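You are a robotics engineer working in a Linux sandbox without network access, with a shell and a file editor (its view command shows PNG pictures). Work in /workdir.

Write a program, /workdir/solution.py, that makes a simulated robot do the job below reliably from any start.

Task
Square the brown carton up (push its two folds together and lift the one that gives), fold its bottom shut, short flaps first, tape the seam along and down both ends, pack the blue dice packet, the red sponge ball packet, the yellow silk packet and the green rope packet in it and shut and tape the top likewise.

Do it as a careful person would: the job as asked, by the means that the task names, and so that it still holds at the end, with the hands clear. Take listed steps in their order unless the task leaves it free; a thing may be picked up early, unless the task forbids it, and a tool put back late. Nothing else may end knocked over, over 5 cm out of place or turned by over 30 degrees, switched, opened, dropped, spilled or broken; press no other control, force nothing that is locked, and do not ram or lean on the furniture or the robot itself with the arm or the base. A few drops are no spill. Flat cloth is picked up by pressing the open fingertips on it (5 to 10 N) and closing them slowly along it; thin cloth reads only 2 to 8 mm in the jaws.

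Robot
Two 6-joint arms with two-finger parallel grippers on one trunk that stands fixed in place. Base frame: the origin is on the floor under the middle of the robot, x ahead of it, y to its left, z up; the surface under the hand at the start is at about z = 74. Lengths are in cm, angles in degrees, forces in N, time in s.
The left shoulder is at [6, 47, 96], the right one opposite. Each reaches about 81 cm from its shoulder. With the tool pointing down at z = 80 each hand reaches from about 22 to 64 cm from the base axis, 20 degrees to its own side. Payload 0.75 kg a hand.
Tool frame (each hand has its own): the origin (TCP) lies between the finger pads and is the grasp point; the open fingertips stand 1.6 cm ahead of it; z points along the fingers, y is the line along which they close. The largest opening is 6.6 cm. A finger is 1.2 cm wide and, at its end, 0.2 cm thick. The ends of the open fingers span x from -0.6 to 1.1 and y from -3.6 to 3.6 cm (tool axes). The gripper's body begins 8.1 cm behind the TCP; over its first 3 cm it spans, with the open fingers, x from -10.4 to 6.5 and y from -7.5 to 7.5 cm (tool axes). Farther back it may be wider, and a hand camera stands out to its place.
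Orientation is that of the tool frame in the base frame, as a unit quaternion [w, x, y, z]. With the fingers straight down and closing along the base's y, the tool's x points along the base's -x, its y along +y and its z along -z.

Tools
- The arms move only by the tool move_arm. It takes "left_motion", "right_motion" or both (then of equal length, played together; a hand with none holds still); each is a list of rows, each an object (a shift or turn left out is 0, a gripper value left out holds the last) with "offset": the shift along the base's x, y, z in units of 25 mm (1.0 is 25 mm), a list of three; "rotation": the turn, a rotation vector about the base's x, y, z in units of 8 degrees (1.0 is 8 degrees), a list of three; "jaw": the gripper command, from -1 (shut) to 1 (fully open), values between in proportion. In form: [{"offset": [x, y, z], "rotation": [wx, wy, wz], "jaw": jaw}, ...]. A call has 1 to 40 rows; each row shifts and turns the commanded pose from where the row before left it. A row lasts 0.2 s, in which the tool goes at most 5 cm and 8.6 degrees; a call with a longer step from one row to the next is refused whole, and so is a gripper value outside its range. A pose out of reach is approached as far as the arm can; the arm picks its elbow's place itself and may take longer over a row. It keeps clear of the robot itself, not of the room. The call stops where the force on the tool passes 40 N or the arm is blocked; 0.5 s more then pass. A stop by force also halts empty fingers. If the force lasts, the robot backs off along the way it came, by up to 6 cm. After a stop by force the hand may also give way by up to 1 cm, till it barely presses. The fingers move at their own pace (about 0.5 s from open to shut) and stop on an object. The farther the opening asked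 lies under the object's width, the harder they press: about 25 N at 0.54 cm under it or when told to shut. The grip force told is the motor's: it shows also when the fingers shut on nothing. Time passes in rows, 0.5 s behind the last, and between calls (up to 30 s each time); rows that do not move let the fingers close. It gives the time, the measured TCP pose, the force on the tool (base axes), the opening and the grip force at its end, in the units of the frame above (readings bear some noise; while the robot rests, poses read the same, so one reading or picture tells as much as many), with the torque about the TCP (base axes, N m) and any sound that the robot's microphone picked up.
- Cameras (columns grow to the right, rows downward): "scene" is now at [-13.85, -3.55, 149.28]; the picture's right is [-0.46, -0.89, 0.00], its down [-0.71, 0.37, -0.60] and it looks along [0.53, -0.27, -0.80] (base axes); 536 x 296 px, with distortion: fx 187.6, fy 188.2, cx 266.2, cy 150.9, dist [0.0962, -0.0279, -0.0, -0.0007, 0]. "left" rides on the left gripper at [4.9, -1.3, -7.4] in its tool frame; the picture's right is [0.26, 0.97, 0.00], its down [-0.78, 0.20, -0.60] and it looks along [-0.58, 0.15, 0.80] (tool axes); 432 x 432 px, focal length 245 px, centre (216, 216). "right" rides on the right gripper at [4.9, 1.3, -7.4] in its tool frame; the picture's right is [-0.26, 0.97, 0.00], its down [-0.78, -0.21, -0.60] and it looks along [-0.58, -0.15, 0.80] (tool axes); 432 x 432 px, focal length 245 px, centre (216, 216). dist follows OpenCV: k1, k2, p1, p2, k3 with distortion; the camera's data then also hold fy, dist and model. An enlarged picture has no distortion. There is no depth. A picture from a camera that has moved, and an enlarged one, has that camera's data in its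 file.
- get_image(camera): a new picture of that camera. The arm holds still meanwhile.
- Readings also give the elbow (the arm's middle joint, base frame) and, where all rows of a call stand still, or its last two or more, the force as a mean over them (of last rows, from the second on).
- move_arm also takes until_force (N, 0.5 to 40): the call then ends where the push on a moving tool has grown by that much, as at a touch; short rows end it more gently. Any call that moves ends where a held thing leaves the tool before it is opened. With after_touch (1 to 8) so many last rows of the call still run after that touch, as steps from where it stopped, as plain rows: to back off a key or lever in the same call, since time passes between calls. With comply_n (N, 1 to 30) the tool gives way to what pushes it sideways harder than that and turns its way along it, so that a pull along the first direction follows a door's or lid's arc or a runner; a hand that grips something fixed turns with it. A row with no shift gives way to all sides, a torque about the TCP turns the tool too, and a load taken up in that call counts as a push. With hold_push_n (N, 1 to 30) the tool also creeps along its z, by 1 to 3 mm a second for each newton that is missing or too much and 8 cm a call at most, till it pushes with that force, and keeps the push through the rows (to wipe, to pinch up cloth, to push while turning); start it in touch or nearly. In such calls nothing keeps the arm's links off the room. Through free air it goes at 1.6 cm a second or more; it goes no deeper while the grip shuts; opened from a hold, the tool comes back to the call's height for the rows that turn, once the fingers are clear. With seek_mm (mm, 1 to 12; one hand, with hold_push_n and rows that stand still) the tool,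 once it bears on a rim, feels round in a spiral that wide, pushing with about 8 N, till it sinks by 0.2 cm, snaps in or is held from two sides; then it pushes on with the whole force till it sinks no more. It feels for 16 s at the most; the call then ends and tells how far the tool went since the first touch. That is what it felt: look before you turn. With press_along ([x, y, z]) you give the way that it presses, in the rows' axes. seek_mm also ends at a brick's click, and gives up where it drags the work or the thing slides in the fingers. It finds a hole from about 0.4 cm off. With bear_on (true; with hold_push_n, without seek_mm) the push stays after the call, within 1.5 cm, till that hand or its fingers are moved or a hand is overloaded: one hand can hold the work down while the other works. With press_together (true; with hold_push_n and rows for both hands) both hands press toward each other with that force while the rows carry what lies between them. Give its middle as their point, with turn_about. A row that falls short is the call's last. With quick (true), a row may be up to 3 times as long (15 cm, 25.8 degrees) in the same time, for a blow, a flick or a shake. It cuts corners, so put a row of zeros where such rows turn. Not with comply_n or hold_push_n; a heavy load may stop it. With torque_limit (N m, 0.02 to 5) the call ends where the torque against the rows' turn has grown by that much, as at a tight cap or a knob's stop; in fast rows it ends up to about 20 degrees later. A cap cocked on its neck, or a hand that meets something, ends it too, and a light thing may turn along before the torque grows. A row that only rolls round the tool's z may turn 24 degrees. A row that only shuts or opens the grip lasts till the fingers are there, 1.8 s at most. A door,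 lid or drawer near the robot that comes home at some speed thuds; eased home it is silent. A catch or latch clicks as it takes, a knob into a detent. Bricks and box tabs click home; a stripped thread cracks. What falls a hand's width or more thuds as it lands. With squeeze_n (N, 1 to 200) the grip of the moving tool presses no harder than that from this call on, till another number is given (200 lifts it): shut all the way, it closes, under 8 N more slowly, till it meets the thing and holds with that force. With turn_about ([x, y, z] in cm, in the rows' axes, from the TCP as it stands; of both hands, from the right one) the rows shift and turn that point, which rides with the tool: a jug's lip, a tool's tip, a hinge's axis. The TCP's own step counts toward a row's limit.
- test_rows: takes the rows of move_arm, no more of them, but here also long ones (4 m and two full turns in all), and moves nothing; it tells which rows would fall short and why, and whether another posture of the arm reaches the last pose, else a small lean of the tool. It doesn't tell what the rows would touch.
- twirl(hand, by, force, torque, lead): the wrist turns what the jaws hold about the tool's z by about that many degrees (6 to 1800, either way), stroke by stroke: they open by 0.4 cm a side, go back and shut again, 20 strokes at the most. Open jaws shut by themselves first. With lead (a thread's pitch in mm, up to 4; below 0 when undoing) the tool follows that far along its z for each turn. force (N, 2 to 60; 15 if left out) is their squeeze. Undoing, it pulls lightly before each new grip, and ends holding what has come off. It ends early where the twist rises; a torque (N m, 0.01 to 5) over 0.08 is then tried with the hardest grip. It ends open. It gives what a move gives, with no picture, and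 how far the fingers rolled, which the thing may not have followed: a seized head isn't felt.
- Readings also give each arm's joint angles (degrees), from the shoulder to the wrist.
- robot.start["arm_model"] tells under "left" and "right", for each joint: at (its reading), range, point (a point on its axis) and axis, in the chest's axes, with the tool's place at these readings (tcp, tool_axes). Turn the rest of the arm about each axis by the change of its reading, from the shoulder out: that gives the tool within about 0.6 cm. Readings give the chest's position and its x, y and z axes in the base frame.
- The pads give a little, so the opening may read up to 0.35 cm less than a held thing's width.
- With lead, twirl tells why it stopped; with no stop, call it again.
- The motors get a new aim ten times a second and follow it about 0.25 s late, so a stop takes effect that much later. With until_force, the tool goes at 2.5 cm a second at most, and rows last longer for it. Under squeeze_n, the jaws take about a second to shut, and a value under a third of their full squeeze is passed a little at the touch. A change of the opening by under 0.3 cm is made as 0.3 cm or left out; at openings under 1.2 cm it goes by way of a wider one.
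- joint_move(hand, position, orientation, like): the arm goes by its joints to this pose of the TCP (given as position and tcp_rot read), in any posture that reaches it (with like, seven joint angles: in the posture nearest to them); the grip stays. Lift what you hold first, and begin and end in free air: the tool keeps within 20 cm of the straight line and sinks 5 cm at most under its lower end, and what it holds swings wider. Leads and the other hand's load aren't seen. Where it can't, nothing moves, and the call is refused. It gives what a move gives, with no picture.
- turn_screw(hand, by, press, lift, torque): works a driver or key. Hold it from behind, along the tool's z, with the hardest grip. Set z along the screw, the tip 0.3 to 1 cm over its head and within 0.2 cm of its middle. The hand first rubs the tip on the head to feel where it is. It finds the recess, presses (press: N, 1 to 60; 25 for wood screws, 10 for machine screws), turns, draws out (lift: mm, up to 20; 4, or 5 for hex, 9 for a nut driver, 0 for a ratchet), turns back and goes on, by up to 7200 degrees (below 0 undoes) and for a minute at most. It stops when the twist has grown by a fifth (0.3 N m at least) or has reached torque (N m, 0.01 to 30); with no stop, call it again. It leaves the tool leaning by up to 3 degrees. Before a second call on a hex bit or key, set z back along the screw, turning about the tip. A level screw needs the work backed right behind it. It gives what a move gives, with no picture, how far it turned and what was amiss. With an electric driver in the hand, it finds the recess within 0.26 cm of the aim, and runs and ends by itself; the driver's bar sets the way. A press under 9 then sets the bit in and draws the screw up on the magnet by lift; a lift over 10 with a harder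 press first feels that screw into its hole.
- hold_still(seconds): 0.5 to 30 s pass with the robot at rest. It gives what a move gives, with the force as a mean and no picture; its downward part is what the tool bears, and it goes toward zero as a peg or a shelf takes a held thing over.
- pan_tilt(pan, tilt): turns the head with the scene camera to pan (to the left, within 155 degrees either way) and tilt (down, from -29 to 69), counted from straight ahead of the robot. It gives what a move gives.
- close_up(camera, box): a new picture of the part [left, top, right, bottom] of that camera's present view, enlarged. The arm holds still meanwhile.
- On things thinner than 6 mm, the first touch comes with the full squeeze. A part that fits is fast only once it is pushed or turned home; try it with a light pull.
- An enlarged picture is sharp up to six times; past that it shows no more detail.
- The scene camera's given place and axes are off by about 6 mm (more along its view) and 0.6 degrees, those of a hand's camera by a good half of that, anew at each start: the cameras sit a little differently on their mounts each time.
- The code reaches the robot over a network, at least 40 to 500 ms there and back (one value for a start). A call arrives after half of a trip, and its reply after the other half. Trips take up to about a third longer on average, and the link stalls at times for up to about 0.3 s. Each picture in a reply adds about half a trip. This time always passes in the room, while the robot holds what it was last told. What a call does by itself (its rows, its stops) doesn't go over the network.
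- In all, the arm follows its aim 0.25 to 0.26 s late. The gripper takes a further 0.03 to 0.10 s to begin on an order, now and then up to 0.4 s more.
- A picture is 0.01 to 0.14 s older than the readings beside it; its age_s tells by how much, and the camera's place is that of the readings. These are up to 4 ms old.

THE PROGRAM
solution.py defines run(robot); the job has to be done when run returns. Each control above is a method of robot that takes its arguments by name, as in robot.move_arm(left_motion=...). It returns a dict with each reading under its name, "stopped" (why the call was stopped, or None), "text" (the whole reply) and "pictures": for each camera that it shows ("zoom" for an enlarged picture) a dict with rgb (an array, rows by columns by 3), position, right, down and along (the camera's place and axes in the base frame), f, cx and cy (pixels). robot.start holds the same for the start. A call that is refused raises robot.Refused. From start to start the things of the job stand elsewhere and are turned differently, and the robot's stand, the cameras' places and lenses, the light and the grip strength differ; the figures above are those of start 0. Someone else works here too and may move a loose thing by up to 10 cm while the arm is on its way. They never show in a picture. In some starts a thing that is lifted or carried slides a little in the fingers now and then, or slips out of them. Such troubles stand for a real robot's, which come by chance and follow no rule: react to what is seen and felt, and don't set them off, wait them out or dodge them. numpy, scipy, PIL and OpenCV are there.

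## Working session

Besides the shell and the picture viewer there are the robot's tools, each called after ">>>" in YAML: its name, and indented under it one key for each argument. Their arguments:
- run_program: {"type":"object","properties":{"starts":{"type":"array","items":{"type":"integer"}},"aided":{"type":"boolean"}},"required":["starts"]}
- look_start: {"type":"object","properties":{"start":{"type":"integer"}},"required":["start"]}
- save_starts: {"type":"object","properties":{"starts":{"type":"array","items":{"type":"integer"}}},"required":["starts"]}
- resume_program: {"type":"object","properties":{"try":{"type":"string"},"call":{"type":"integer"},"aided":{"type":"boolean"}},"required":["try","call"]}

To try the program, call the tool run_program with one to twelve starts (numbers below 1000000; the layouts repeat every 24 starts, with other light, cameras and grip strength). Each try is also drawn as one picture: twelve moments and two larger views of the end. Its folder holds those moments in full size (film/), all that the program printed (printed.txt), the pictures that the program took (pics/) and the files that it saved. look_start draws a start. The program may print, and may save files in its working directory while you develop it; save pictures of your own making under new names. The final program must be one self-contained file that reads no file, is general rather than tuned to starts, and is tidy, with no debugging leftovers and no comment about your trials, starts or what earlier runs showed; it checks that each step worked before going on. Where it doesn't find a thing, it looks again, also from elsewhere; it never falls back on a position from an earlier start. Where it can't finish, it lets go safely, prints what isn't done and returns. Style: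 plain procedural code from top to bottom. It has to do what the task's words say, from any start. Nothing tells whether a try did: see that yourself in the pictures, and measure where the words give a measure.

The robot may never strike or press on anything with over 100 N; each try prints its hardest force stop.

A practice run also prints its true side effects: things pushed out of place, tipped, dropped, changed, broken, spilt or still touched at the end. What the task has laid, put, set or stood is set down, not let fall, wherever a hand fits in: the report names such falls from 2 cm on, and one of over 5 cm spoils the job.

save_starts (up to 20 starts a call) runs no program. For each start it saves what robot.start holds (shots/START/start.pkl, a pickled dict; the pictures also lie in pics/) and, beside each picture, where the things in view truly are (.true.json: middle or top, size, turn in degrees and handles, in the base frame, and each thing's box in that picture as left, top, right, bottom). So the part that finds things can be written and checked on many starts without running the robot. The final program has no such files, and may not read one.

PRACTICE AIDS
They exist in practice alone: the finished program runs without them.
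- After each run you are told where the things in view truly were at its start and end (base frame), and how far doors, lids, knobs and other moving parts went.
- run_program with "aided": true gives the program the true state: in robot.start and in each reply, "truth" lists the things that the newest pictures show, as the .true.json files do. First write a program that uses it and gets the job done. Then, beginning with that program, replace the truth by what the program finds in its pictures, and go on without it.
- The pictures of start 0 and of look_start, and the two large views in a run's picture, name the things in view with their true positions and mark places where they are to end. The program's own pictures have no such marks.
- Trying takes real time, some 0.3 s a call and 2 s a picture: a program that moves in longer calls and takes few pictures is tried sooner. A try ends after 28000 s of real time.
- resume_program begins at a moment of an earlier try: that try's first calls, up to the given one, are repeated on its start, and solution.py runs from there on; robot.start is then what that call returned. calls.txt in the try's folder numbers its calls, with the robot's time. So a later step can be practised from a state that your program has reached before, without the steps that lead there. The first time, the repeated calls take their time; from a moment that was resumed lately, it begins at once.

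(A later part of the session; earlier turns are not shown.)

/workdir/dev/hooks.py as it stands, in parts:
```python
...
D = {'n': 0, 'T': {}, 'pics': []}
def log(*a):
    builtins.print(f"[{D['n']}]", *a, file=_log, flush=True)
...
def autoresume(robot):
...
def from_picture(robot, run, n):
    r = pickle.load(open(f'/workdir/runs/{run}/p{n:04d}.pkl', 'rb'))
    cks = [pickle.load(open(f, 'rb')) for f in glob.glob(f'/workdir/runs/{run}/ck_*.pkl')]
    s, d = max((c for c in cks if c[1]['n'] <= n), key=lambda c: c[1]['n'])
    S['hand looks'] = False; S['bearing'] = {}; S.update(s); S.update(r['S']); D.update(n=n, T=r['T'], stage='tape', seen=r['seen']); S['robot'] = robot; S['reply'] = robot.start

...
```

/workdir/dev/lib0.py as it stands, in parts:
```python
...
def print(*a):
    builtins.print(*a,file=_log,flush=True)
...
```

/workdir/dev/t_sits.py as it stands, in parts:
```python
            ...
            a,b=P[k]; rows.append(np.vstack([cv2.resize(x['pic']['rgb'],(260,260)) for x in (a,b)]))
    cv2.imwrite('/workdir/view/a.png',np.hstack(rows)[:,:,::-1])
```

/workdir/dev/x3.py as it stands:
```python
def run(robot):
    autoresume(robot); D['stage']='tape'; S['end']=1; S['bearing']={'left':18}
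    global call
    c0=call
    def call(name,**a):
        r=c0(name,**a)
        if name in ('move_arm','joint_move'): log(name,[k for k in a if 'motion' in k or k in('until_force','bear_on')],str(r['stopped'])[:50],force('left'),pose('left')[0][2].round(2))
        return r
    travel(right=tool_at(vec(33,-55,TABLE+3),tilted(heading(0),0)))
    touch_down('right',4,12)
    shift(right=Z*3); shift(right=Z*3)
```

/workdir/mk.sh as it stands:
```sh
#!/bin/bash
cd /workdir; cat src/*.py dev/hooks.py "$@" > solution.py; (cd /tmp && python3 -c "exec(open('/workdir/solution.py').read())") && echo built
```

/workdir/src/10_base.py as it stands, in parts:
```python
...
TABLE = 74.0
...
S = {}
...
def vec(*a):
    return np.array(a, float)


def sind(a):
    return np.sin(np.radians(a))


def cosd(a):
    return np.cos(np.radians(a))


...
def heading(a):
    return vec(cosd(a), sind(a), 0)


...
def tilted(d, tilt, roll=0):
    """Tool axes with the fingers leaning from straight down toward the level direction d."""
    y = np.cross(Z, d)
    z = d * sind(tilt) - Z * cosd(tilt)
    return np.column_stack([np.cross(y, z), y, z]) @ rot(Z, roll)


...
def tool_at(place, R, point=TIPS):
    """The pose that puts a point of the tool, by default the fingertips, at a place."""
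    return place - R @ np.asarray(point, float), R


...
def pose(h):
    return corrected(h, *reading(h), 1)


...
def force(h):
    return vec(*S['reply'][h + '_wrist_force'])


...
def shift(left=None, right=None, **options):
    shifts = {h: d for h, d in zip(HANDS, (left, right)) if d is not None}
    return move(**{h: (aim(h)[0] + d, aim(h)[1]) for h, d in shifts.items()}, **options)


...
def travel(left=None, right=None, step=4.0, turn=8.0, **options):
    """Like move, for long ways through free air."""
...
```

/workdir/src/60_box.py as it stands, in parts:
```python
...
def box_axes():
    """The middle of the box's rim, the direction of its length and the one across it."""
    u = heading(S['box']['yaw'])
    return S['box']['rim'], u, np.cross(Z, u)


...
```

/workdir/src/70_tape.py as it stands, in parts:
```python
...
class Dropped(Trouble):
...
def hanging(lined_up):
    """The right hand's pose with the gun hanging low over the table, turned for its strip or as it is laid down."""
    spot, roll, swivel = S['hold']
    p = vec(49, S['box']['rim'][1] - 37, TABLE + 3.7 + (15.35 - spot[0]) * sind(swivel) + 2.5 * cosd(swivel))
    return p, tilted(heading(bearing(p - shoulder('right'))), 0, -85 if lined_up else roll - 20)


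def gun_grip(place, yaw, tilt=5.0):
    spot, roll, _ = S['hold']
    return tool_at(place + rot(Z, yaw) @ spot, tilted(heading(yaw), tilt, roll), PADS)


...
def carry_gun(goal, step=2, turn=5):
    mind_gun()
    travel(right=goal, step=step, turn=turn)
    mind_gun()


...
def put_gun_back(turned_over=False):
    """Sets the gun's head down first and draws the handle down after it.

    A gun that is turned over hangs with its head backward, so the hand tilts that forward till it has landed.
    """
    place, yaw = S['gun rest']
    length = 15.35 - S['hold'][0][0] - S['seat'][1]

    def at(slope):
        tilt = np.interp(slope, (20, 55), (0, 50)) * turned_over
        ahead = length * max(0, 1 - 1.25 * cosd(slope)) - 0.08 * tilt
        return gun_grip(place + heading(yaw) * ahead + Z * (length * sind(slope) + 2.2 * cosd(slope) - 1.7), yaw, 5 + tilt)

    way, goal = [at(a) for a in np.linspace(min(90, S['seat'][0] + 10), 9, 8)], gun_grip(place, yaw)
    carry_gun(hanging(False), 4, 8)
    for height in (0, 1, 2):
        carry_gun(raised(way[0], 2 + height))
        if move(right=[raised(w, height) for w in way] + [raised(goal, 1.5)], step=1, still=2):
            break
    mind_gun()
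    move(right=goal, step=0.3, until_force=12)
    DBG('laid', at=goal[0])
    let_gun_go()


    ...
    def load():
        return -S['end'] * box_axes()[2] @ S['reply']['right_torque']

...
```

```bash
cd /workdir && tail -12 runs/164_start93/log.txt | cut -c1-150
```

```text
[276] 160_start93 tape 0.39
[277] move_arm ['right_motion'] None [-0.3 -0.6 21.9] 93.9
[278] move_arm ['right_motion', 'until_force'] stopped in row 3 (right hand): the force on the to [ 0.   0.2 20.5] 93.9
[279] move_arm ['left_motion', 'bear_on'] None [ 2.1 -4.2 21.6] 93.91
[280] move_arm ['right_motion', 'until_force'] stopped in row 3 (right hand): the force on the to [ 2.1 -4.7 21.7] 93.9
[281] move_arm ['left_motion', 'bear_on'] None [ 1.5 -4.4 22.4] 93.91
[281] touch right True tip z 77.55
[282] move_arm ['right_motion'] None [ 1.1 -4.  22. ] 93.91
[283] move_arm ['right_motion'] None [ 2.3 -4.4 22.5] 93.91
```

```bash
cd /workdir && python3 - <<'E'
import pickle,glob,numpy as np
for run in ('160_start94','160_start95','162_start93'):
  print(run); k=0
  for f in sorted(glob.glob(f'runs/{run}/p0*.pkl')):
    r=pickle.load(open(f,'rb')); q=r['reply']; T=r['T']
    if r['stage'] in('tape',) and 'left' in r['S']['busy'] and r['by'][2] in ('measure_gun','find_gun','find_box') and k<11:
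        k+=1; print(' ',r['n'], r['by'][2], q['time_s'], q['left_position'][2], q['left_wrist_force'][2], [ t['now'] for k_,t in T.items() if 'now' in t and 'bottom' in k_])
E
```

```text
160_start94
160_start95
162_start93
```

```bash
cd /workdir && python3 - <<'E'
import pickle,glob,numpy as np
for run in ('160_start94','160_start95','162_start93'):
  print(run); k=0
  for f in sorted(glob.glob(f'runs/{run}/p0*.pkl')):
    r=pickle.load(open(f,'rb')); q=r['reply']; T=r['T']
    by=[b for b in r['by'] if b not in('call','look_at')]
    if r['stage'] in('tape',) and q['left_position'][1]<20 and by[0] in ('measure_gun','find_box') and k<10:
        k+=1; print(' ',r['n'], by[0], q['time_s'], q['left_position'][2], q['left_wrist_force'][2], [ t['now'] for k_,t in T.items() if 'now' in t and 'bottom' in k_])
E
```

```text
160_start94
  278 find_box 615.8 94.73 19.2 [94.1, 90.6, 90.5, 96.7]
  296 measure_gun 671.1 94.72 20.0 [94.2, 90.6, 90.5, 96.7]
  300 measure_gun 678.1 94.72 19.7 [94.2, 90.6, 90.5, 96.7]
  325 measure_gun 720.0 94.72 21.8 [94.4, 90.7, 90.6, 96.7]
  349 measure_gun 763.7 94.77 12.0 [94.8, 90.7, 90.5, 97.1]
  438 find_box 959.7 94.8 18.3 [94.6, 90.6, 90.6, 96.0]
  455 measure_gun 994.1 94.75 19.8 [98.3, 90.5, 90.8, 96.0]
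  458 measure_gun 1003.0 94.74 17.8 [98.3, 90.5, 90.8, 96.0]
  462 measure_gun 1009.8 94.74 18.3 [98.3, 90.5, 90.8, 96.0]
160_start95
  294 find_box 575.0 93.4 19.5 [90.5, 95.3, 90.8, 100.8]
  312 measure_gun 624.9 93.41 20.7 [90.6, 95.4, 90.8, 100.7]
  316 measure_gun 630.7 93.39 20.5 [90.6, 95.5, 90.8, 100.7]
  339 measure_gun 663.7 93.38 20.0 [90.6, 96.1, 90.8, 100.7]
  363 measure_gun 701.3 93.46 13.1 [90.6, 96.8, 90.9, 101.0]
  406 find_box 804.3 93.44 20.2 [90.6, 96.7, 90.7, 98.0]
  424 measure_gun 845.1 93.43 20.4 [90.7, 96.7, 90.7, 98.0]
  428 measure_gun 850.9 93.43 20.5 [90.7, 96.7, 90.7, 98.0]
  480 find_box 965.1 93.33 19.3 [90.7, 96.9, 90.7, 98.0]
  497 measure_gun 994.5 93.31 18.4 [90.9, 100.4, 90.6, 97.4]
162_start93
  277 find_box 514.5 93.55 20.1 [95.1, 90.4, 90.4, 94.8]
  335 find_box 612.2 93.54 20.5 [93.2, 90.4, 90.4, 94.8]
  336 find_box 612.2 93.54 20.5 [93.2, 90.4, 90.4, 94.8]
  337 find_box 612.2 93.54 20.5 [93.1, 90.4, 90.4, 94.8]
  355 measure_gun 658.7 93.56 21.0 [93.1, 90.4, 90.4, 94.8]
  359 measure_gun 664.2 93.55 20.4 [93.1, 90.4, 90.4, 94.8]
  386 measure_gun 701.9 93.55 20.6 [93.1, 90.4, 90.4, 94.8]
  410 measure_gun 737.5 93.97 12.9 [93.1, 90.4, 90.4, 94.8]
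  454 find_box 835.5 93.88 19.1 [93.1, 90.3, 90.4, 94.7]
  492 find_box 900.5 93.91 19.1 [93.0, 90.1, 90.4, 94.8]
```

```bash
cd /workdir && sed -i "s/S\['bearing'\]={'left':18}/S['bearing']={}/; s/touch_down('right',4,12)/touch_down('right',4,12); jaws('right',3); relax('right')/" dev/x3.py && ./mk.sh dev/x3.py
```

```text
built
```

>>> resume_program:
  try: "160_start93"
  call: 276

```text
start 93: the program ran to its end; ended at 524 s after 7 calls; force stops 0; side effects: post carton back bottom is still touched; post carton front bottom is still touched; picture: runs/165_start93/film.png
truly, at the start (base frame, cm): blue dice packet middle [34.2, 18.6, 76.0], turned -86.0 degrees; brown carton inside top [33.0, -4.3, 81.8], turned -88.0 degrees; red sponge ball packet middle [40.6, 24.2, 76.5], turned -91.0 degrees; yellow silk packet middle [47.3, 19.4, 75.8], turned -87.0 degrees; green rope packet middle [53.5, 23.5, 76.3], turned -92.0 degrees; stock tray middle [43.7, 21.3, 74.6], turned -89.0 degrees; brown carton left wall middle [37.3, -0.7, 74.8], turned to 2.0 degrees (shut 90.0, open 0.0); brown carton left bottom flap middle [28.8, -1.0, 74.8], turned to 0.0 degrees (shut 90.0, open 0.0); brown carton front bottom flap middle [28.5, -4.5, 74.2], turned to 0.0 degrees (shut 90.0, open 0.0); brown carton back wall middle [38.0, -19.2, 75.1], turned to 178.0 degrees (shut 90.0, open 0.0); brown carton back bottom flap middle [29.1, -19.5, 75.1], turned to 0.0 degrees (shut 90.0, open 0.0); brown carton left top flap middle [45.8, -0.4, 74.8], turned to 0.0 degrees (shut 90.0, open 0.0); brown carton front top flap middle [46.3, -3.9, 74.2], turned to 0.0 degrees (shut 90.0, open 0.0); brown carton back top flap middle [46.8, -18.8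, 75.1], turned to 0.0 degrees (shut 90.0, open 0.0); red t-shirt middle [59.4, 52.6, 79.0], its own corners (two of the hem, then the upper outer ends) [[55.1, 42.8, 74.6], [56.9, 46.0, 74.5], [63.4, 43.0, 77.4], [61.9, 43.0, 74.8]], the middle of its top edge [61.6, 58.4, 82.3], 12% lying open; washing basket middle [60.0, 53.0, 78.2], turned 180.0 degrees
truly, at the end (base frame, cm): brown carton middle [38.3, -24.7, 86.6], turned -8.0 degrees; blue dice packet middle [34.2, 18.6, 76.0], turned -86.0 degrees; brown carton inside top [39.4, -17.1, 91.1], turned -8.0 degrees; red sponge ball packet middle [40.6, 24.2, 76.5], turned -91.0 degrees; yellow silk packet middle [47.3, 19.4, 75.8], turned -87.0 degrees; green rope packet middle [53.5, 23.5, 76.3], turned -92.0 degrees; brown carton left bottom flap middle [32.4, -16.2, 91.0], turned to 95.1 degrees (shut 90.0, open 0.0); brown carton front bottom flap middle [38.9, -20.9, 91.7], turned to 90.4 degrees (shut 90.0, open 0.0); brown carton back bottom flap middle [40.6, -13.3, 91.7], turned to 90.4 degrees (shut 90.0, open 0.0); brown carton left wall middle [28.7, -15.5, 86.6], turned to 87.5 degrees (shut 90.0, open 0.0); brown carton back wall middle [41.2, -9.5, 86.6], turned to 92.5 degrees (shut 90.0, open 0.0); brown carton right bottom flap middle [47.1, -18.0, 91.0], turned to 94.8 degrees (shut 90.0, open 0.0); brown carton left top flap middle [28.7, -15.5, 78.1], turned to 0.0 degrees (shut 90.0, open 0.0); brown carton front top flap middle [38.4, -24.4, 77.8], turned to 3.1 degrees (shut 90.0, open 0.0); brown carton back top flap middle [41.2, -9.5, 77.8], turned to -0.8 degrees (shut 90.0, open 0.0); red tape gun middle [43.9, -41.4, 76.9], turned 41.0 degrees
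truly, parts that move: brown carton left wall turns from 90 (shut) to 0 (open) degrees: 2 at the start, 2 to 87.5 on the way, 87.5 at the end; brown carton left bottom flap turns from 90 (shut) to 0 (open) degrees: 0 at the start, 0 to 95.1 on the way, 95.1 at the end; brown carton front bottom flap turns from 90 (shut) to 0 (open) degrees: 0 at the start, 0 to 90.4 on the way, 90.4 at the end; brown carton back wall turns from 90 (shut) to 0 (open) degrees: 178 at the start, 92.5 to 178 on the way, 92.5 at the end; brown carton back bottom flap turns from 90 (shut) to 0 (open) degrees: 0 at the start, 0 to 90.4 on the way, 90.4 at the end; brown carton left top flap turns from 90 (shut) to 0 (open) degrees: 0 at the start, 0 to 0 on the way, 0 at the end; brown carton front top flap turns from 90 (shut) to 0 (open) degrees: 0 at the start, 0 to 3.3 on the way, 3.1 at the end; brown carton back top flap turns from 90 (shut) to 0 (open) degrees: 0 at the start, -1 to 0 on the way, -0.8 at the end
```

```bash
cd /workdir && tail -12 runs/165_start93/log.txt | cut -c1-150; ls runs/160_start93 | grep -v "^p0\|^ck_"
```

```text
[276] 160_start93 tape 0.39
[277] move_arm ['right_motion'] None [-0.3 -0.8 22. ] 93.89
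[278] move_arm ['right_motion', 'until_force'] stopped in row 3 (right hand): the force on the to [ 0.1  0.1 20.5] 93.9
[279] move_arm ['right_motion', 'until_force'] stopped in row 3 (right hand): the force on the to [-0.1  0.3 20.4] 93.9
[279] touch right True tip z 77.53
[280] move_arm ['right_motion'] None [-1.3  2.1 21.3] 93.9
[281] move_arm ['right_motion'] None [-1.   3.1 21. ] 93.9
[282] move_arm ['right_motion'] None [-1.6  2.1 20.8] 93.91
[283] move_arm ['right_motion'] None [-2.   1.7 21. ] 93.91
calls.txt
film
film.png
log.txt
pics
printed.txt
solution.py
```

```bash
cd /workdir && cat > dev/x3.py <<'E'
def run(robot):
    from_picture(robot,'160_start93',299); S['bearing']={}
    global call
    c0=call
    def call(name,**a):
        r=c0(name,**a)
        if name in ('move_arm','joint_move'): log(name,[k for k in a if 'motion' in k or k in('until_force','bear_on')],str(r['stopped'])[:50],force('left'),pose('left')[0][2].round(2),force('right'),[l for l in r['text'].split('\n') if not l.startswith(('time_s', 'left_', 'right_', 'chest', 'head'))])
        return r
    _,u,w=box_axes()
    shift(right=-w * 18, step=1.5)
    carry_gun(hanging(True))
    put_gun_back()
E
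./mk.sh dev/x3.py
```

```text
built
```

>>> resume_program:
  try: "160_start93"
  call: 299

```text
start 93: the program ran to its end; ended at 600 s after 11 calls; force stops 0; side effects: post carton back bottom is still touched; post carton front bottom is still touched; picture: runs/166_start93/film.png
truly, at the start (base frame, cm): blue dice packet middle [34.2, 18.6, 76.0], turned -86.0 degrees; brown carton inside top [33.0, -4.3, 81.8], turned -88.0 degrees; red sponge ball packet middle [40.6, 24.2, 76.5], turned -91.0 degrees; yellow silk packet middle [47.3, 19.4, 75.8], turned -87.0 degrees; green rope packet middle [53.5, 23.5, 76.3], turned -92.0 degrees; stock tray middle [43.7, 21.3, 74.6], turned -89.0 degrees; brown carton left wall middle [37.3, -0.7, 74.8], turned to 2.0 degrees (shut 90.0, open 0.0); brown carton left bottom flap middle [28.8, -1.0, 74.8], turned to 0.0 degrees (shut 90.0, open 0.0); brown carton front bottom flap middle [28.5, -4.5, 74.2], turned to 0.0 degrees (shut 90.0, open 0.0); brown carton back wall middle [38.0, -19.2, 75.1], turned to 178.0 degrees (shut 90.0, open 0.0); brown carton back bottom flap middle [29.1, -19.5, 75.1], turned to 0.0 degrees (shut 90.0, open 0.0); brown carton left top flap middle [45.8, -0.4, 74.8], turned to 0.0 degrees (shut 90.0, open 0.0); brown carton front top flap middle [46.3, -3.9, 74.2], turned to 0.0 degrees (shut 90.0, open 0.0); brown carton back top flap middle [46.8, -18.8, 75.1], turned to 0.0 degrees (shut 90.0, open 0.0); red t-shirt middle [59.4, 52.6, 79.0], its own corners (two of the hem, then the upper outer ends) [[55.1, 42.8, 74.6], [56.9, 46.0, 74.5], [63.4, 43.0, 77.4], [61.9, 43.0, 74.8]], the middle of its top edge [61.6, 58.4, 82.3], 12% lying open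; washing basket middle [60.0, 53.0, 78.2], turned 180.0 degrees
truly, at the end (base frame, cm): blue dice packet middle [34.2, 18.6, 76.0], turned -86.0 degrees; brown carton inside top [39.4, -17.1, 91.1], turned -8.0 degrees; red sponge ball packet middle [40.6, 24.2, 76.5], turned -91.0 degrees; yellow silk packet middle [47.3, 19.4, 75.8], turned -87.0 degrees; green rope packet middle [53.5, 23.5, 76.3], turned -92.0 degrees; brown carton left bottom flap middle [32.4, -16.2, 91.0], turned to 95.0 degrees (shut 90.0, open 0.0); brown carton front bottom flap middle [38.9, -20.9, 91.7], turned to 90.4 degrees (shut 90.0, open 0.0); brown carton back bottom flap middle [40.6, -13.3, 91.7], turned to 90.5 degrees (shut 90.0, open 0.0); brown carton left wall middle [28.7, -15.5, 86.6], turned to 87.5 degrees (shut 90.0, open 0.0); brown carton back wall middle [41.2, -9.5, 86.6], turned to 92.5 degrees (shut 90.0, open 0.0); brown carton left top flap middle [28.7, -15.5, 78.1], turned to 0.0 degrees (shut 90.0, open 0.0); brown carton front top flap middle [38.4, -24.5, 77.8], turned to 2.8 degrees (shut 90.0, open 0.0); red tape gun middle [44.3, -41.4, 76.9], turned 32.0 degrees; stock tray middle [43.7, 21.3, 74.6], turned -89.0 degrees; carton leaflet middle [75.0, 1.0, 87.3], turned -97.0 degrees
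truly, parts that move: brown carton left wall turns from 90 (shut) to 0 (open) degrees: 2 at the start, 2 to 87.5 on the way, 87.5 at the end; brown carton left bottom flap turns from 90 (shut) to 0 (open) degrees: 0 at the start, 0 to 95.1 on the way, 95 at the end; brown carton front bottom flap turns from 90 (shut) to 0 (open) degrees: 0 at the start, 0 to 90.4 on the way, 90.4 at the end; brown carton back wall turns from 90 (shut) to 0 (open) degrees: 178 at the start, 92.5 to 178 on the way, 92.5 at the end; brown carton back bottom flap turns from 90 (shut) to 0 (open) degrees: 0 at the start, 0 to 90.5 on the way, 90.5 at the end; brown carton left top flap turns from 90 (shut) to 0 (open) degrees: 0 at the start, 0 to 0 on the way, 0 at the end; brown carton front top flap turns from 90 (shut) to 0 (open) degrees: 0 at the start, 0 to 3.3 on the way, 2.8 at the end; brown carton back top flap turns from 90 (shut) to 0 (open) degrees: 0 at the start, 0 to 0 on the way, 0 at the end
```

```bash
cd /workdir && tail -14 runs/166_start93/log.txt | cut -c1-330
```

```text
[300] move_arm ['right_motion'] None [-0.4 -2.4 20.3] 93.91 [-1.4  1.  -9. ] ["right joints allow a turn about the tool's z of: [260.0, -80.0]"]
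[301] move_arm ['right_motion'] None [ 0.9 -1.1 20.8] 93.91 [15.6 -2.6 -4.2] ["right joints allow a turn about the tool's z of: [260.0, -90.0]"]
[302] move_arm ['right_motion'] None [ 0.3 -0.5 19.8] 93.91 [-2.   0.6 -4.8] ["right joints allow a turn about the tool's z of: [10.0, -330.0]"]
[303] move_arm ['right_motion'] None [ 0.   0.6 20.8] 93.91 [13.   0.8 -6. ] ["right joints allow a turn about the tool's z of: [20.0, -320.0]"]
[304] move_arm ['right_motion'] None [-0.4 -1.2 19.3] 93.9 [0.9 0.3 3.9] ["right joints allow a turn about the tool's z of: [30.0, -320.0]"]
[305] move_arm ['right_motion', 'until_force'] None [-0.9 -0.2 20.2] 93.9 [1.8 0.5 3.7] ["right joints allow a turn about the tool's z of: [30.0, -320.0]"]
[306] move_arm ['right_motion'] None [-0.1 -1.4 21.6] 93.9 [ 2.1 -0.1 -0.6] ["right joints allow a turn about the tool's z of: [30.0, -320.0]"]
[307] move_arm ['right_motion'] None [ 0.5 -0.6 21.8] 93.9 [-7.5 -0.4  2.1] ["right joints allow a turn about the tool's z of: [30.0, -320.0]"]
[308] move_arm ['right_motion'] None [-0.4  0.1 21.4] 93.9 [ 0.5  0.6 -7. ] ["right joints allow a turn about the tool's z of: [20.0, -320.0]"]
[309] move_arm ['right_motion'] None [ 1.1 -1.2 20.7] 93.9 [ 1.5 -0.9 -4.8] ["right joints allow a turn about the tool's z of: [20.0, -320.0]"]
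[310] move_arm ['right_motion'] None [ 0.4 -1.7 22.1] 93.9 [7.4 0.2 2.3] ["right joints allow a turn about the tool's z of: [180.0, -160.0]"]
```

```bash
cd /workdir && grep STOP runs/160_start93/log.txt; cat > dev/x3.py <<'E'
def run(robot):
    autoresume(robot); D['stage']='tape'; S['end']=1; S['bearing']={'left':18}
    global call
    c0=call
    def call(name,**a):
        r=c0(name,**a)
        if name in ('move_arm','joint_move'): log(name,[k for k in a if 'motion' in k or k in('until_force','bear_on')],str(r['stopped'])[:50],force('left'),pose('left')[0][2].round(2))
        return r
    travel(right=tool_at(vec(34,-60,TABLE+3),tilted(heading(0),0)))
    shift(right=-Z*9,step=0.3)
    shift(right=Z*3); shift(right=Z*3); call('hold_still',seconds=10); shift(right=Z*3)
E
./mk.sh dev/x3.py
```

```text
[238]   STOP row 4 (right hand): the held thing left the tool; the commanded pose is now the call move
built
```

>>> resume_program:
  try: "160_start93"
  call: 276

```text
start 93: the program ran to its end; ended at 540 s after 7 calls; force stops 1, the hardest at 49 N; side effects: post carton back bottom is still touched; post carton front bottom is still touched; picture: runs/167_start93/film.png
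truly, at the start (base frame, cm): blue dice packet middle [34.2, 18.6, 76.0], turned -86.0 degrees; brown carton inside top [33.0, -4.3, 81.8], turned -88.0 degrees; red sponge ball packet middle [40.6, 24.2, 76.5], turned -91.0 degrees; yellow silk packet middle [47.3, 19.4, 75.8], turned -87.0 degrees; green rope packet middle [53.5, 23.5, 76.3], turned -92.0 degrees; stock tray middle [43.7, 21.3, 74.6], turned -89.0 degrees; brown carton left wall middle [37.3, -0.7, 74.8], turned to 2.0 degrees (shut 90.0, open 0.0); brown carton left bottom flap middle [28.8, -1.0, 74.8], turned to 0.0 degrees (shut 90.0, open 0.0); brown carton front bottom flap middle [28.5, -4.5, 74.2], turned to 0.0 degrees (shut 90.0, open 0.0); brown carton back wall middle [38.0, -19.2, 75.1], turned to 178.0 degrees (shut 90.0, open 0.0); brown carton back bottom flap middle [29.1, -19.5, 75.1], turned to 0.0 degrees (shut 90.0, open 0.0); brown carton left top flap middle [45.8, -0.4, 74.8], turned to 0.0 degrees (shut 90.0, open 0.0); brown carton front top flap middle [46.3, -3.9, 74.2], turned to 0.0 degrees (shut 90.0, open 0.0); brown carton back top flap middle [46.8, -18.8, 75.1], turned to 0.0 degrees (shut 90.0, open 0.0); red t-shirt middle [59.4, 52.6, 79.0], its own corners (two of the hem, then the upper outer ends) [[55.1, 42.8, 74.6], [56.9, 46.0, 74.5], [63.4, 43.0, 77.4], [61.9, 43.0, 74.8]], the middle of its top edge [61.6, 58.4, 82.3], 12% lying open; washing basket middle [60.0, 53.0, 78.2], turned 180.0 degrees
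truly, at the end (base frame, cm): brown carton middle [38.3, -25.0, 86.6], turned -8.0 degrees; blue dice packet middle [34.2, 18.6, 76.0], turned -86.0 degrees; brown carton inside top [39.4, -17.4, 91.1], turned -8.0 degrees; red sponge ball packet middle [40.6, 24.2, 76.5], turned -91.0 degrees; yellow silk packet middle [47.3, 19.4, 75.8], turned -87.0 degrees; green rope packet middle [53.5, 23.5, 76.3], turned -92.0 degrees; brown carton left bottom flap middle [32.4, -16.5, 91.1], turned to 93.2 degrees (shut 90.0, open 0.0); brown carton front bottom flap middle [38.8, -21.2, 91.7], turned to 90.4 degrees (shut 90.0, open 0.0); brown carton back bottom flap middle [40.6, -13.7, 91.7], turned to 90.4 degrees (shut 90.0, open 0.0); brown carton left wall middle [28.6, -15.8, 86.6], turned to 87.5 degrees (shut 90.0, open 0.0); brown carton right bottom flap middle [47.0, -18.3, 91.0], turned to 94.8 degrees (shut 90.0, open 0.0); brown carton back wall middle [41.1, -9.9, 86.6], turned to 92.5 degrees (shut 90.0, open 0.0); brown carton left top flap middle [28.6, -15.8, 78.1], turned to 0.0 degrees (shut 90.0, open 0.0); brown carton front top flap middle [38.4, -24.6, 77.7], turned to 5.4 degrees (shut 90.0, open 0.0); brown carton back top flap middle [41.2, -9.7, 77.8], turned to -3.1 degrees (shut 90.0, open 0.0); brown carton right top flap middle [50.8, -19.0, 78.1], turned to 0.1 degrees (shut 90.0, open 0.0)
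truly, parts that move: brown carton left wall turns from 90 (shut) to 0 (open) degrees: 2 at the start, 2 to 87.5 on the way, 87.5 at the end; brown carton left bottom flap turns from 90 (shut) to 0 (open) degrees: 0 at the start, 0 to 95.1 on the way, 93.2 at the end; brown carton front bottom flap turns from 90 (shut) to 0 (open) degrees: 0 at the start, 0 to 90.4 on the way, 90.4 at the end; brown carton back wall turns from 90 (shut) to 0 (open) degrees: 178 at the start, 92.5 to 178 on the way, 92.5 at the end; brown carton back bottom flap turns from 90 (shut) to 0 (open) degrees: 0 at the start, 0 to 90.4 on the way, 90.4 at the end; brown carton left top flap turns from 90 (shut) to 0 (open) degrees: 0 at the start, 0 to 0 on the way, 0 at the end; brown carton front top flap turns from 90 (shut) to 0 (open) degrees: 0 at the start, 0 to 5.4 on the way, 5.4 at the end; brown carton back top flap turns from 90 (shut) to 0 (open) degrees: 0 at the start, -3.1 to 0 on the way, -3.1 at the end
```

```bash
cd /workdir && tail -14 runs/167_start93/log.txt | cut -c1-230
```

```text
[276] 160_start93 tape 0.39
[277] move_arm ['right_motion'] None [-0.4 -0.7 21.1] 93.91
[278]   STOP row 16 (right hand):  at 49 N  call call
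[278] move_arm ['right_motion'] stopped in row 16 (right hand): the force on the t [-0.9  0.3  2.4] 94.09
[279] move_arm ['left_motion', 'bear_on'] None [ 2.2 -2.9 20.1] 93.8
[280] move_arm ['right_motion'] None [ 2.7 -1.6 21.1] 93.81
[281] move_arm ['right_motion'] None [ 2.7 -0.9 20.3] 93.8
[283] move_arm ['right_motion'] None [-0.4  0.1 20.2] 93.8
```

```bash
cd /workdir && python3 - <<'E'
p='src/70_tape.py'; s=open(p).read()
old=s[s.index("    length = 15.35 - S['hold'][0][0] - S['seat'][1]\n"):s.index("    carry_gun(hanging(False), 4, 8)\n    for height")]
new='''    length, slid = 15.35 - S['hold'][0][0] - S['seat'][1], max(0, S['seat'][2] - 0.8)

    def at(slope):
        tilt = np.interp(slope, (20, 55), (0, 50)) * turned_over
        ahead = length * max(0, 1 - 1.25 * cosd(slope)) - 0.08 * tilt
        height = length * sind(slope) + (2.2 + slid) * cosd(slope) - 1.7
        return gun_grip(place + heading(yaw) * ahead + Z * height, yaw, 5 + tilt)

    way, goal = [at(a) for a in np.linspace(min(90, S['seat'][0] + 10), 9, 8)], gun_grip(place + Z * slid, yaw)
'''
s=s.replace(old,new); open(p,'w').write(s)
E
cat src/20_see.py src/30_calibrate.py
```

```text
# ---------------------------------------------------------------- finding things in pictures

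# Length, width and height of each packet.
PACKETS = {'blue': (8.5, 4.2, 2.8), 'red': (7.8, 4.6, 3.8), 'yellow': (11, 3.6, 2.4), 'green': (9.5, 4, 3.4)}
TRAY_FLOOR = TABLE + 0.6


def block(x, y, z):
    return np.array([(a, b, c) for a in x for b in y for c in z], float)


def drum(x, y, radius, z):
    return np.array([vec(x, y, c) + heading(a) * radius for a in range(0, 360, 15) for c in z])


# The tape gun in its own axes: x from the handle to the roller, z along the roll's axis.
GUN_HANDLE = block((-15.35, -3.3), (-2.9, -0.7), (-1.5, 1.5))
GUN_HUB = drum(3.5, 0.75, 3.7, (2.5,))
GUN_ROLL = drum(3.5, 0.75, 5.5, (-2.4, 2.4))
GUN_PLATE = np.array([(-4, -3.1, -2.9), (-4, 2.5, -2.9), (6.1, 2.9, -2.9), (14.8, -4.7, -2.9), (14, -5.6, -2.9)])
GUN_ROLLER = vec(14.1, -5.0, 0)
GUN_TAPE = np.vstack([drum(14.1, -5.0, 1.25, (-2.4, 2.4)), block((7.6,), (4.4,), (-2.4, 2.4))])
GUN_HEIGHT = TABLE + 2.9

# How the gun can lie, by its turn about its x: hub up, plate up or on either edge. With its pitch and height then.
GUN_FACES = {0: (0, 2.9), 180: (0, 2.9), -90: (21.3, 4.9), 90: (6.5, 4.6)}


def colours(rgb):
    """Maps of what each pixel of a picture looks like, mostly from 0 to 1."""
    logs = np.log(cv2.GaussianBlur(rgb.astype(np.float32), (0, 0), 0.7) + 4)
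    r, b = logs[..., 0] - logs[..., 1], logs[..., 2] - logs[..., 1]
    light = np.log(rgb.astype(np.float32).sum(-1) + 12)

    def over(v, width=0.2):
        return np.clip(0.5 + v / width, 0, 1)

    def unprinted(v):
        return cv2.morphologyEx(v, cv2.MORPH_CLOSE, cv2.getStructuringElement(cv2.MORPH_ELLIPSE, (11, 11)))

    wood = S.get('wood', vec(0.24, -0.45))
    unlike = np.hypot(r - wood[0], b - wood[1])
    return {'blue packet': unprinted(over(b - r - 0.4)),
            'red packet': unprinted(over(r + b - 0.35) * over(r - 0.3)),
            'yellow packet': unprinted(over(-0.95 - b, 0.4) * over(0.38 - r, 0.1)),
            'green packet': unprinted(over(-0.22 - r) * over(-0.1 - b)),
            'red': over(r - 0.68),
            'orange': over(r - wood[0] - 0.1, 0.1) * over(wood[1] - 0.15 - b, 0.15),
            'robot': over(0.25 - np.hypot(r, b), 0.1) * over(S.get('glow', 5.7) - 0.5 - light),
            'grey': over(0.5 * wood[0] - 0.5 * wood[1] + 0.03 - r + b, 0.1) * over(0.12 - np.abs(r), 0.06),
            'other': np.clip(unlike / 0.25, 0, 1),
            'card': np.clip((r + b - wood.sum()) / 0.07, -1, 2) * over(0.2 - unlike, 0.1),
            'slot': np.clip(cv2.morphologyEx(light, cv2.MORPH_BLACKHAT, np.ones((11, 11))) / 0.5, 0, 1),
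            'light': light, 'r': r, 'b': b}


def sample(image, uv):
    return ndimage.map_coordinates(image, [uv[..., 1], uv[..., 0]], order=1, mode='nearest')


def plan_view(cam, image, middle, half, cell, border=cv2.BORDER_REPLICATE):
    """A map of the picture laid out on the level plane through middle: rows along x, columns along y."""
    x, y = np.mgrid[-half[0]:half[0] + 1, -half[1]:half[1] + 1] * cell
    uv = project(cam, middle + np.stack([x, y, 0 * x], -1)).astype(np.float32)
    return cv2.remap(np.float32(image), uv[..., 0], uv[..., 1], cv2.INTER_LINEAR, borderMode=border)


def match(cam, model, middle, reach, yaws, cell):
    """The place near middle and the turn at which a model fits a picture best, and how well.

    The model lists (map, weight, convex solids): inside the solids' outline that map is high.
    """
    maps = colours(cam['rgb'])
    size = max(np.linalg.norm(s, axis=1).max() for _, _, solids in model for s in solids)
    half = int(1.2 * size / cell) + 10
    span = (np.ones(2) * reach / cell).astype(int)
    views = [plan_view(cam, maps[name], middle, span + half, cell, cv2.BORDER_CONSTANT) for name, _, _ in model]
    best = None, None, -np.inf
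    for yaw in yaws:
        score = 0
        for view, (_, weight, solids) in zip(views, model):
            mask = np.zeros((2 * half + 1,) * 2, np.uint8)
            for solid in solids:
                rays = middle + solid @ rot(Z, yaw).T - cam['place']
                shadow = cam['place'] + rays * (middle[2] - cam['place'][2]) / rays[:, 2:] - middle
                corners = np.round((shadow[:, 1::-1] / cell + half) * 16).astype(np.int32)
                cv2.fillConvexPoly(mask, cv2.convexHull(corners), 255, cv2.LINE_AA, 4)
            mask = mask.astype(np.float32) / 255
            band = mask - cv2.GaussianBlur(mask, (0, 0), 4)
            score = score + cv2.matchTemplate(view, band, cv2.TM_CCORR) * weight / (band * mask).sum()
        if score.max() > best[2]:
            at = np.unravel_index(score.argmax(), score.shape) - span
            best = middle + vec(*at, 0) * cell, float(yaw), float(score.max())
    return best


def silhouette(cam, solids):
    """How much of each pixel some convex solids cover."""
    mask = np.zeros(cam['rgb'].shape[:2], np.uint8)
    for solid in solids:
        corners = np.round(project(cam, solid) * 16).astype(np.int32)
        cv2.fillConvexPoly(mask, cv2.convexHull(corners), 255, cv2.LINE_AA, 4)
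    return mask.astype(np.float32) / 255


def climb(score, x, steps, rounds=9):
    """Goes uphill from x in random directions, in steps that shrink from round to round."""
    chance, best = np.random.default_rng(0), score(x)
    for size in np.geomspace(1, 0.06, rounds):
        for _ in range(14 * len(x)):
            step = chance.normal(size=len(x)) * steps * size * (chance.random(len(x)) < 0.6)
            for trial in (x + step, x - step):
                value = score(trial)
                if value > best:
                    x, best = trial, value
                    break
    return x, best


def locate(model, middle, reach, yaws, half, least):
    """Finds a model in a wide picture and measures it in a close one. None if it is not there."""
    cam = look_at(middle, min(34, half + 0.6 * np.max(reach)))
    place, yaw, _ = match(cam, model, middle, reach, yaws, 0.4)
    place, yaw, _ = match(cam, model, place, 3, yaw + np.arange(-9, 10, 3), 0.2)
    if np.max(reach) > 6:
        cam = look_at(place, half)
    place, yaw, score = match(cam, model, place, 1.5, yaw + np.arange(-4, 4.1, 1), 0.12)
    return (place, yaw) if score > least else None


def flat_model():
    slots = [block((-3.75, -3.25), (5.1 * s, 12.4 * s), (0.4,)) for s in (1, -1)]
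    crease = block((-3.75, -3.25), (-4.5, 4.5), (0.4,))
    sheet = block((-18.5, 18.5), (-12.45, 12.45), (-0.5, 0))
    return [('card', 0.6, [sheet]), ('slot', 0.5, slots), ('slot', -0.3, [crease])]


def gun_model(face):
    pitch, height = GUN_FACES[face]
    R = rot(vec(0, -1, 0), pitch) @ rot(vec(1, 0, 0), face)
    handle, hub, roll, tape, plate = (solid @ R.T + Z * (TABLE + height - GUN_HEIGHT)
                                      for solid in (GUN_HANDLE, GUN_HUB, GUN_ROLL, GUN_TAPE, GUN_PLATE))
    if face == 0:
        return [('red', 0.7, [handle, hub]), ('orange', 0.3, [roll]), ('grey', -0.3, [hub])]
    if face == 180:
        return [('red', 0.45, [handle]), ('orange', 0.3, [roll]), ('grey', 0.35, [plate])]
    return [('red', 0.5, [handle]), ('orange', 0.5, [roll, tape])]


def packet_model(name):
    return [(name + ' packet', 1, [block(*[(-v / 2, v / 2) for v in PACKETS[name]])])]


def tray_model():
    return [('other', 1, [block((-9.9, 9.9), (-12.9, 12.9), (0,))])]


def find_flat():
    """The middle of the flat carton and the heading from its left fold to its right one."""
    return locate(flat_model(), vec(45, -18, TABLE + 0.7), (18, 28), range(0, 360, 6), 19, 0.3)


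def find_gun():
    """The gun's middle, its heading and the way that it lies."""
    def best(cam, *search):
        return max((match(cam, gun_model(face), *search) + (face,) for face in GUN_FACES), key=lambda fit: fit[2])

    middle = vec(48, -41, GUN_HEIGHT)
    place, yaw, _, _ = best(look_at(middle, 34), middle, (26, 37), range(0, 360, 10), 0.4)
    cam = look_at(place, 15)
    place, yaw, _, face = best(cam, place, 6, yaw + np.arange(-28, 29, 4), 0.2)
    place, yaw, score = match(cam, gun_model(face), place, 1.5, yaw + np.arange(-4, 4.1), 0.12)
    log('     score', round(score, 2), face)
    on_box = 'box' in S and clearance([place + heading(yaw) * 3.5], S['box']['rim'], S['box']['yaw'], BOX_HALF) < 0
    return (place, yaw, face) if score > (0.28 if face else 0.35) and not on_box else None


def gun_near(place, yaw, face):
    """The gun as the right hand's camera sees it from above its handle, if that is about where it was expected."""
    cam = hand_view('right')
    model = [('red', 1, [GUN_HANDLE @ rot(vec(1, 0, 0), face)])]
    found, turn, _ = match(cam, model, place, 3, yaw + np.arange(-6, 7, 3), 0.2)
    found, turn, score = match(cam, model, found, 1, turn + np.arange(-2, 2.1), 0.12)
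    return (found, turn) if score > 0.45 and norm(found - place) < 2.5 else (place, yaw)


def gun_lies_at(place, yaw):
    """Whether the gun's roll still shows at its place, with a hand over its handle."""
    model = [('red', 0.5, [GUN_HUB]), ('orange', 0.5, [GUN_ROLL])]
    found, _, score = match(look_at(place, 14), model, place, 5, [yaw], 0.2)
    return score < 0.25 or norm(found - place) < 1.3


def find_packet(name, middle, reach, floor):
    """A packet's middle and the heading of its length."""
    middle = level(middle, floor + PACKETS[name][2] / 2)
    return locate(packet_model(name), middle, reach, range(0, 180, 12), 10, 0.3)


def find_table_edge(cam):
    """The x at which the table's top begins."""
    middle = vec(30, -15, TABLE)
    maps = colours(cam['rgb'])
    other, light = (plan_view(cam, maps[k], middle, (24, 70), 0.5) for k in ('other', 'light'))
    off = np.flatnonzero(((other > 0.7) | (light < np.median(light[-10:]) - 0.35)).mean(1) > 0.75)
    return middle[0] + 0.5 * (off[-1] - 23) if len(off) else middle[0] - 12


# ---------------------------------------------------------------- calibration

# The last 4 cm of an open finger in tool axes: four corners at its end and four farther up.
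FINGER = np.vstack([block((-0.14, 0.85), (3.28, 3.47), (1.6,)), block((-1.63, 1.63), (3.71, 5.25), (-2.4,))])
FINGERS = np.vstack([FINGER, FINGER * vec(1, -1, 1)])

# Postures that show the fingers to the scene camera: x, y, z, heading, tilt and roll.
POSTURES = {
    'left': [(36, 20, 90, -90, 20, 0), (42, 20, 90, -60, 55, 90), (48, 20, 90, -120, 55, 180),
             (48, 20, 86, -120, 20, 0), (30, 20, 90, -90, 40, -90), (30, -10, 90, -120, 55, -90),
             (30, -10, 90, -90, 55, 0), (42, -10, 90, -90, 55, 0)],
    'right': [(30, -45, 90, 150, 20, 180), (42, -45, 90, 60, 55, 135), (30, -45, 90, 90, 20, 0),
              (30, -15, 90, 150, 20, 45), (30, -5, 90, 90, 55, 90), (30, -5, 86, 90, 40, 0),
              (48, -15, 86, 120, 20, 0), (48, -5, 90, 90, 55, -45)]}

# The usual size of six joint offsets for each arm, and of the camera's shift and turn.
USUAL_ERRORS = np.r_[[1.3, 0.9, 0.9, 3, 1.7, 2.5] * 2, [0.45] * 3, [0.4] * 3]


def sight(h):
    """A close picture of an open hand, with the readings that go with it."""
    p, R = reading(h)
    q = inverse(h, p, R)
    cam = look_at(p + R[:, 2], 10)
    light = cv2.GaussianBlur(cam['rgb'].max(2) + 12.0, (0, 0), 0.8)
    return {'hand': h, 'joints': q, 'rest': p - forward(h, q)[0], 'cam': cam, 'light': light}


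def seen_at(view, errors, points):
    """Where points of the tool would show in a sight, given all the errors."""
    first = 6 * HANDS.index(view['hand'])
    p, R = forward(view['hand'], view['joints'] + errors[first:first + 6])
    return project(camera(view['cam'], errors[12:]), p + view['rest'] + points @ R.T)


def finger_outline(view, errors):
    """Points of the tool along the outline of its fingertips, and the outward direction at each."""
    points, normals = [], []
    for finger in np.split(FINGERS, 2):
        uv = seen_at(view, errors, finger)
        hull = cv2.convexHull(uv.astype(np.float32), returnPoints=False).ravel()
        for a, b in zip(hull, np.roll(hull, -1)):
            d = uv[b] - uv[a]
            if min(a, b) < 4 and norm(d) > 2:
                out = unit([d[1], -d[0]])
                n = max(2, int(norm(d) / 3))
                points += [finger[a] + (finger[b] - finger[a]) * (k + 0.5) / n for k in range(n)]
                normals += [out * np.sign(out @ (uv[a] - uv.mean(0)))] * n
    return np.array(points), np.array(normals)


def fingers_roughly(view, errors, reach):
    """Slides the outline over the picture till it is dark inside and light outside."""
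    points, normals = finger_outline(view, errors)
    steps = np.arange(-reach, reach + 1, 2.0)
    shifts = np.stack(np.meshgrid(steps, steps), -1).reshape(-1, 1, 2)
    uv = seen_at(view, errors, points) + shifts
    contrast = np.log(sample(view['light'], uv + 2.5 * normals) / sample(view['light'], uv - 2 * normals))
    shift = shifts[np.clip(contrast, -0.3, 0.4).mean(1).argmax(), 0]
    points = np.array([points.mean(0)] * 2)
    return points, np.eye(2), seen_at(view, errors, points) + shift


def fingers_exactly(view, errors, reach):
    """The step from dark to light that lies next to each point of the outline."""
    points, normals = finger_outline(view, errors)
    uv = seen_at(view, errors, points)
    k = np.arange(-reach, reach + 0.1, 0.25)[:, None, None]
    rise = sample(view['light'], uv + (k + 1) * normals) - sample(view['light'], uv + (k - 1) * normals)
    rise *= np.exp(-(k[..., 0] / reach) ** 2 / 2) / sample(view['light'], uv - 3 * normals)
    best = rise.argmax(0)
    clear = (rise.max(0) > 0.15) & (best > 0) & (best < len(k) - 1)
    return points[clear], normals[clear], (uv + k[best, 0] * normals)[clear]


def fit_errors(views):
    """The joint offsets and camera error that explain the sights, and the usual miss in pixels."""
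    errors = np.zeros(18)
    for measure, reach in ((fingers_roughly, 50), (fingers_roughly, 16), (fingers_exactly, 5),
                           (fingers_exactly, 3), (fingers_exactly, 2.5)):
        found = [measure(view, errors, reach) for view in views]

        def misses(x):
            return np.concatenate([((seen_at(view, x, points) - uv) * normals).sum(1)
                                   for view, (points, normals, uv) in zip(views, found)])

        def cost(x):
            e = misses(x)
            return np.r_[0.3 * e / (1 + (e / 2) ** 2) ** 0.25, x / USUAL_ERRORS]

        errors = least_squares(cost, errors, loss='soft_l1', max_nfev=25).x
    return errors, np.median(np.abs(misses(errors)))


def calibrate():
    """Finds how far the arms' readings and the scene camera are off, from pictures of the fingers."""
    views = []
    for moved in (vec(0, 0, 0), vec(3, -3, 2)):
        for h in HANDS:
            for x, y, z, a, tilt, roll in POSTURES[h]:
                place, R = vec(x, y, z) + moved, tilted(heading(a), tilt, roll)
                travel(**{h: (place + Z * 4, R, 6.6)})
                move(**{h: (place, R)}, still=2)
                views.append(sight(h))
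            park(h)
        errors, miss = fit_errors(views)
        if miss < 0.6:
            break
    S.update(offsets={'left': errors[:6], 'right': errors[6:12]}, lens=errors[12:])
```

```bash
cd /workdir && grep -h "is_taped (-1, False) True" runs/160_start94/log.txt runs/160_start73/log.txt; python3 - <<'E'
import re,pickle,numpy as np,cv2
ims=[]
for run in ('160_start94','160_start73'):
    for l in open(f'runs/{run}/log.txt'):
        if 'is_taped (-1, False) True' in l:
            n=int(l[1:l.index(']')]); r=pickle.load(open(f'runs/{run}/p{n:04d}.pkl','rb')); im=r['pic']['rgb']
            h,w=im.shape[:2]; ims.append(cv2.resize(im[:,w//2-h*6//10:w//2+h*6//10],(660,550),interpolation=cv2.INTER_CUBIC))
cv2.imwrite('view/a.png',np.vstack([np.hstack(ims[:2]),np.hstack(ims[2:])])[...,::-1])
E
```

```text
[503] is_taped (-1, False) True
[1161] is_taped (-1, False) True
[472] is_taped (-1, False) True
[1119] is_taped (-1, False) True
```

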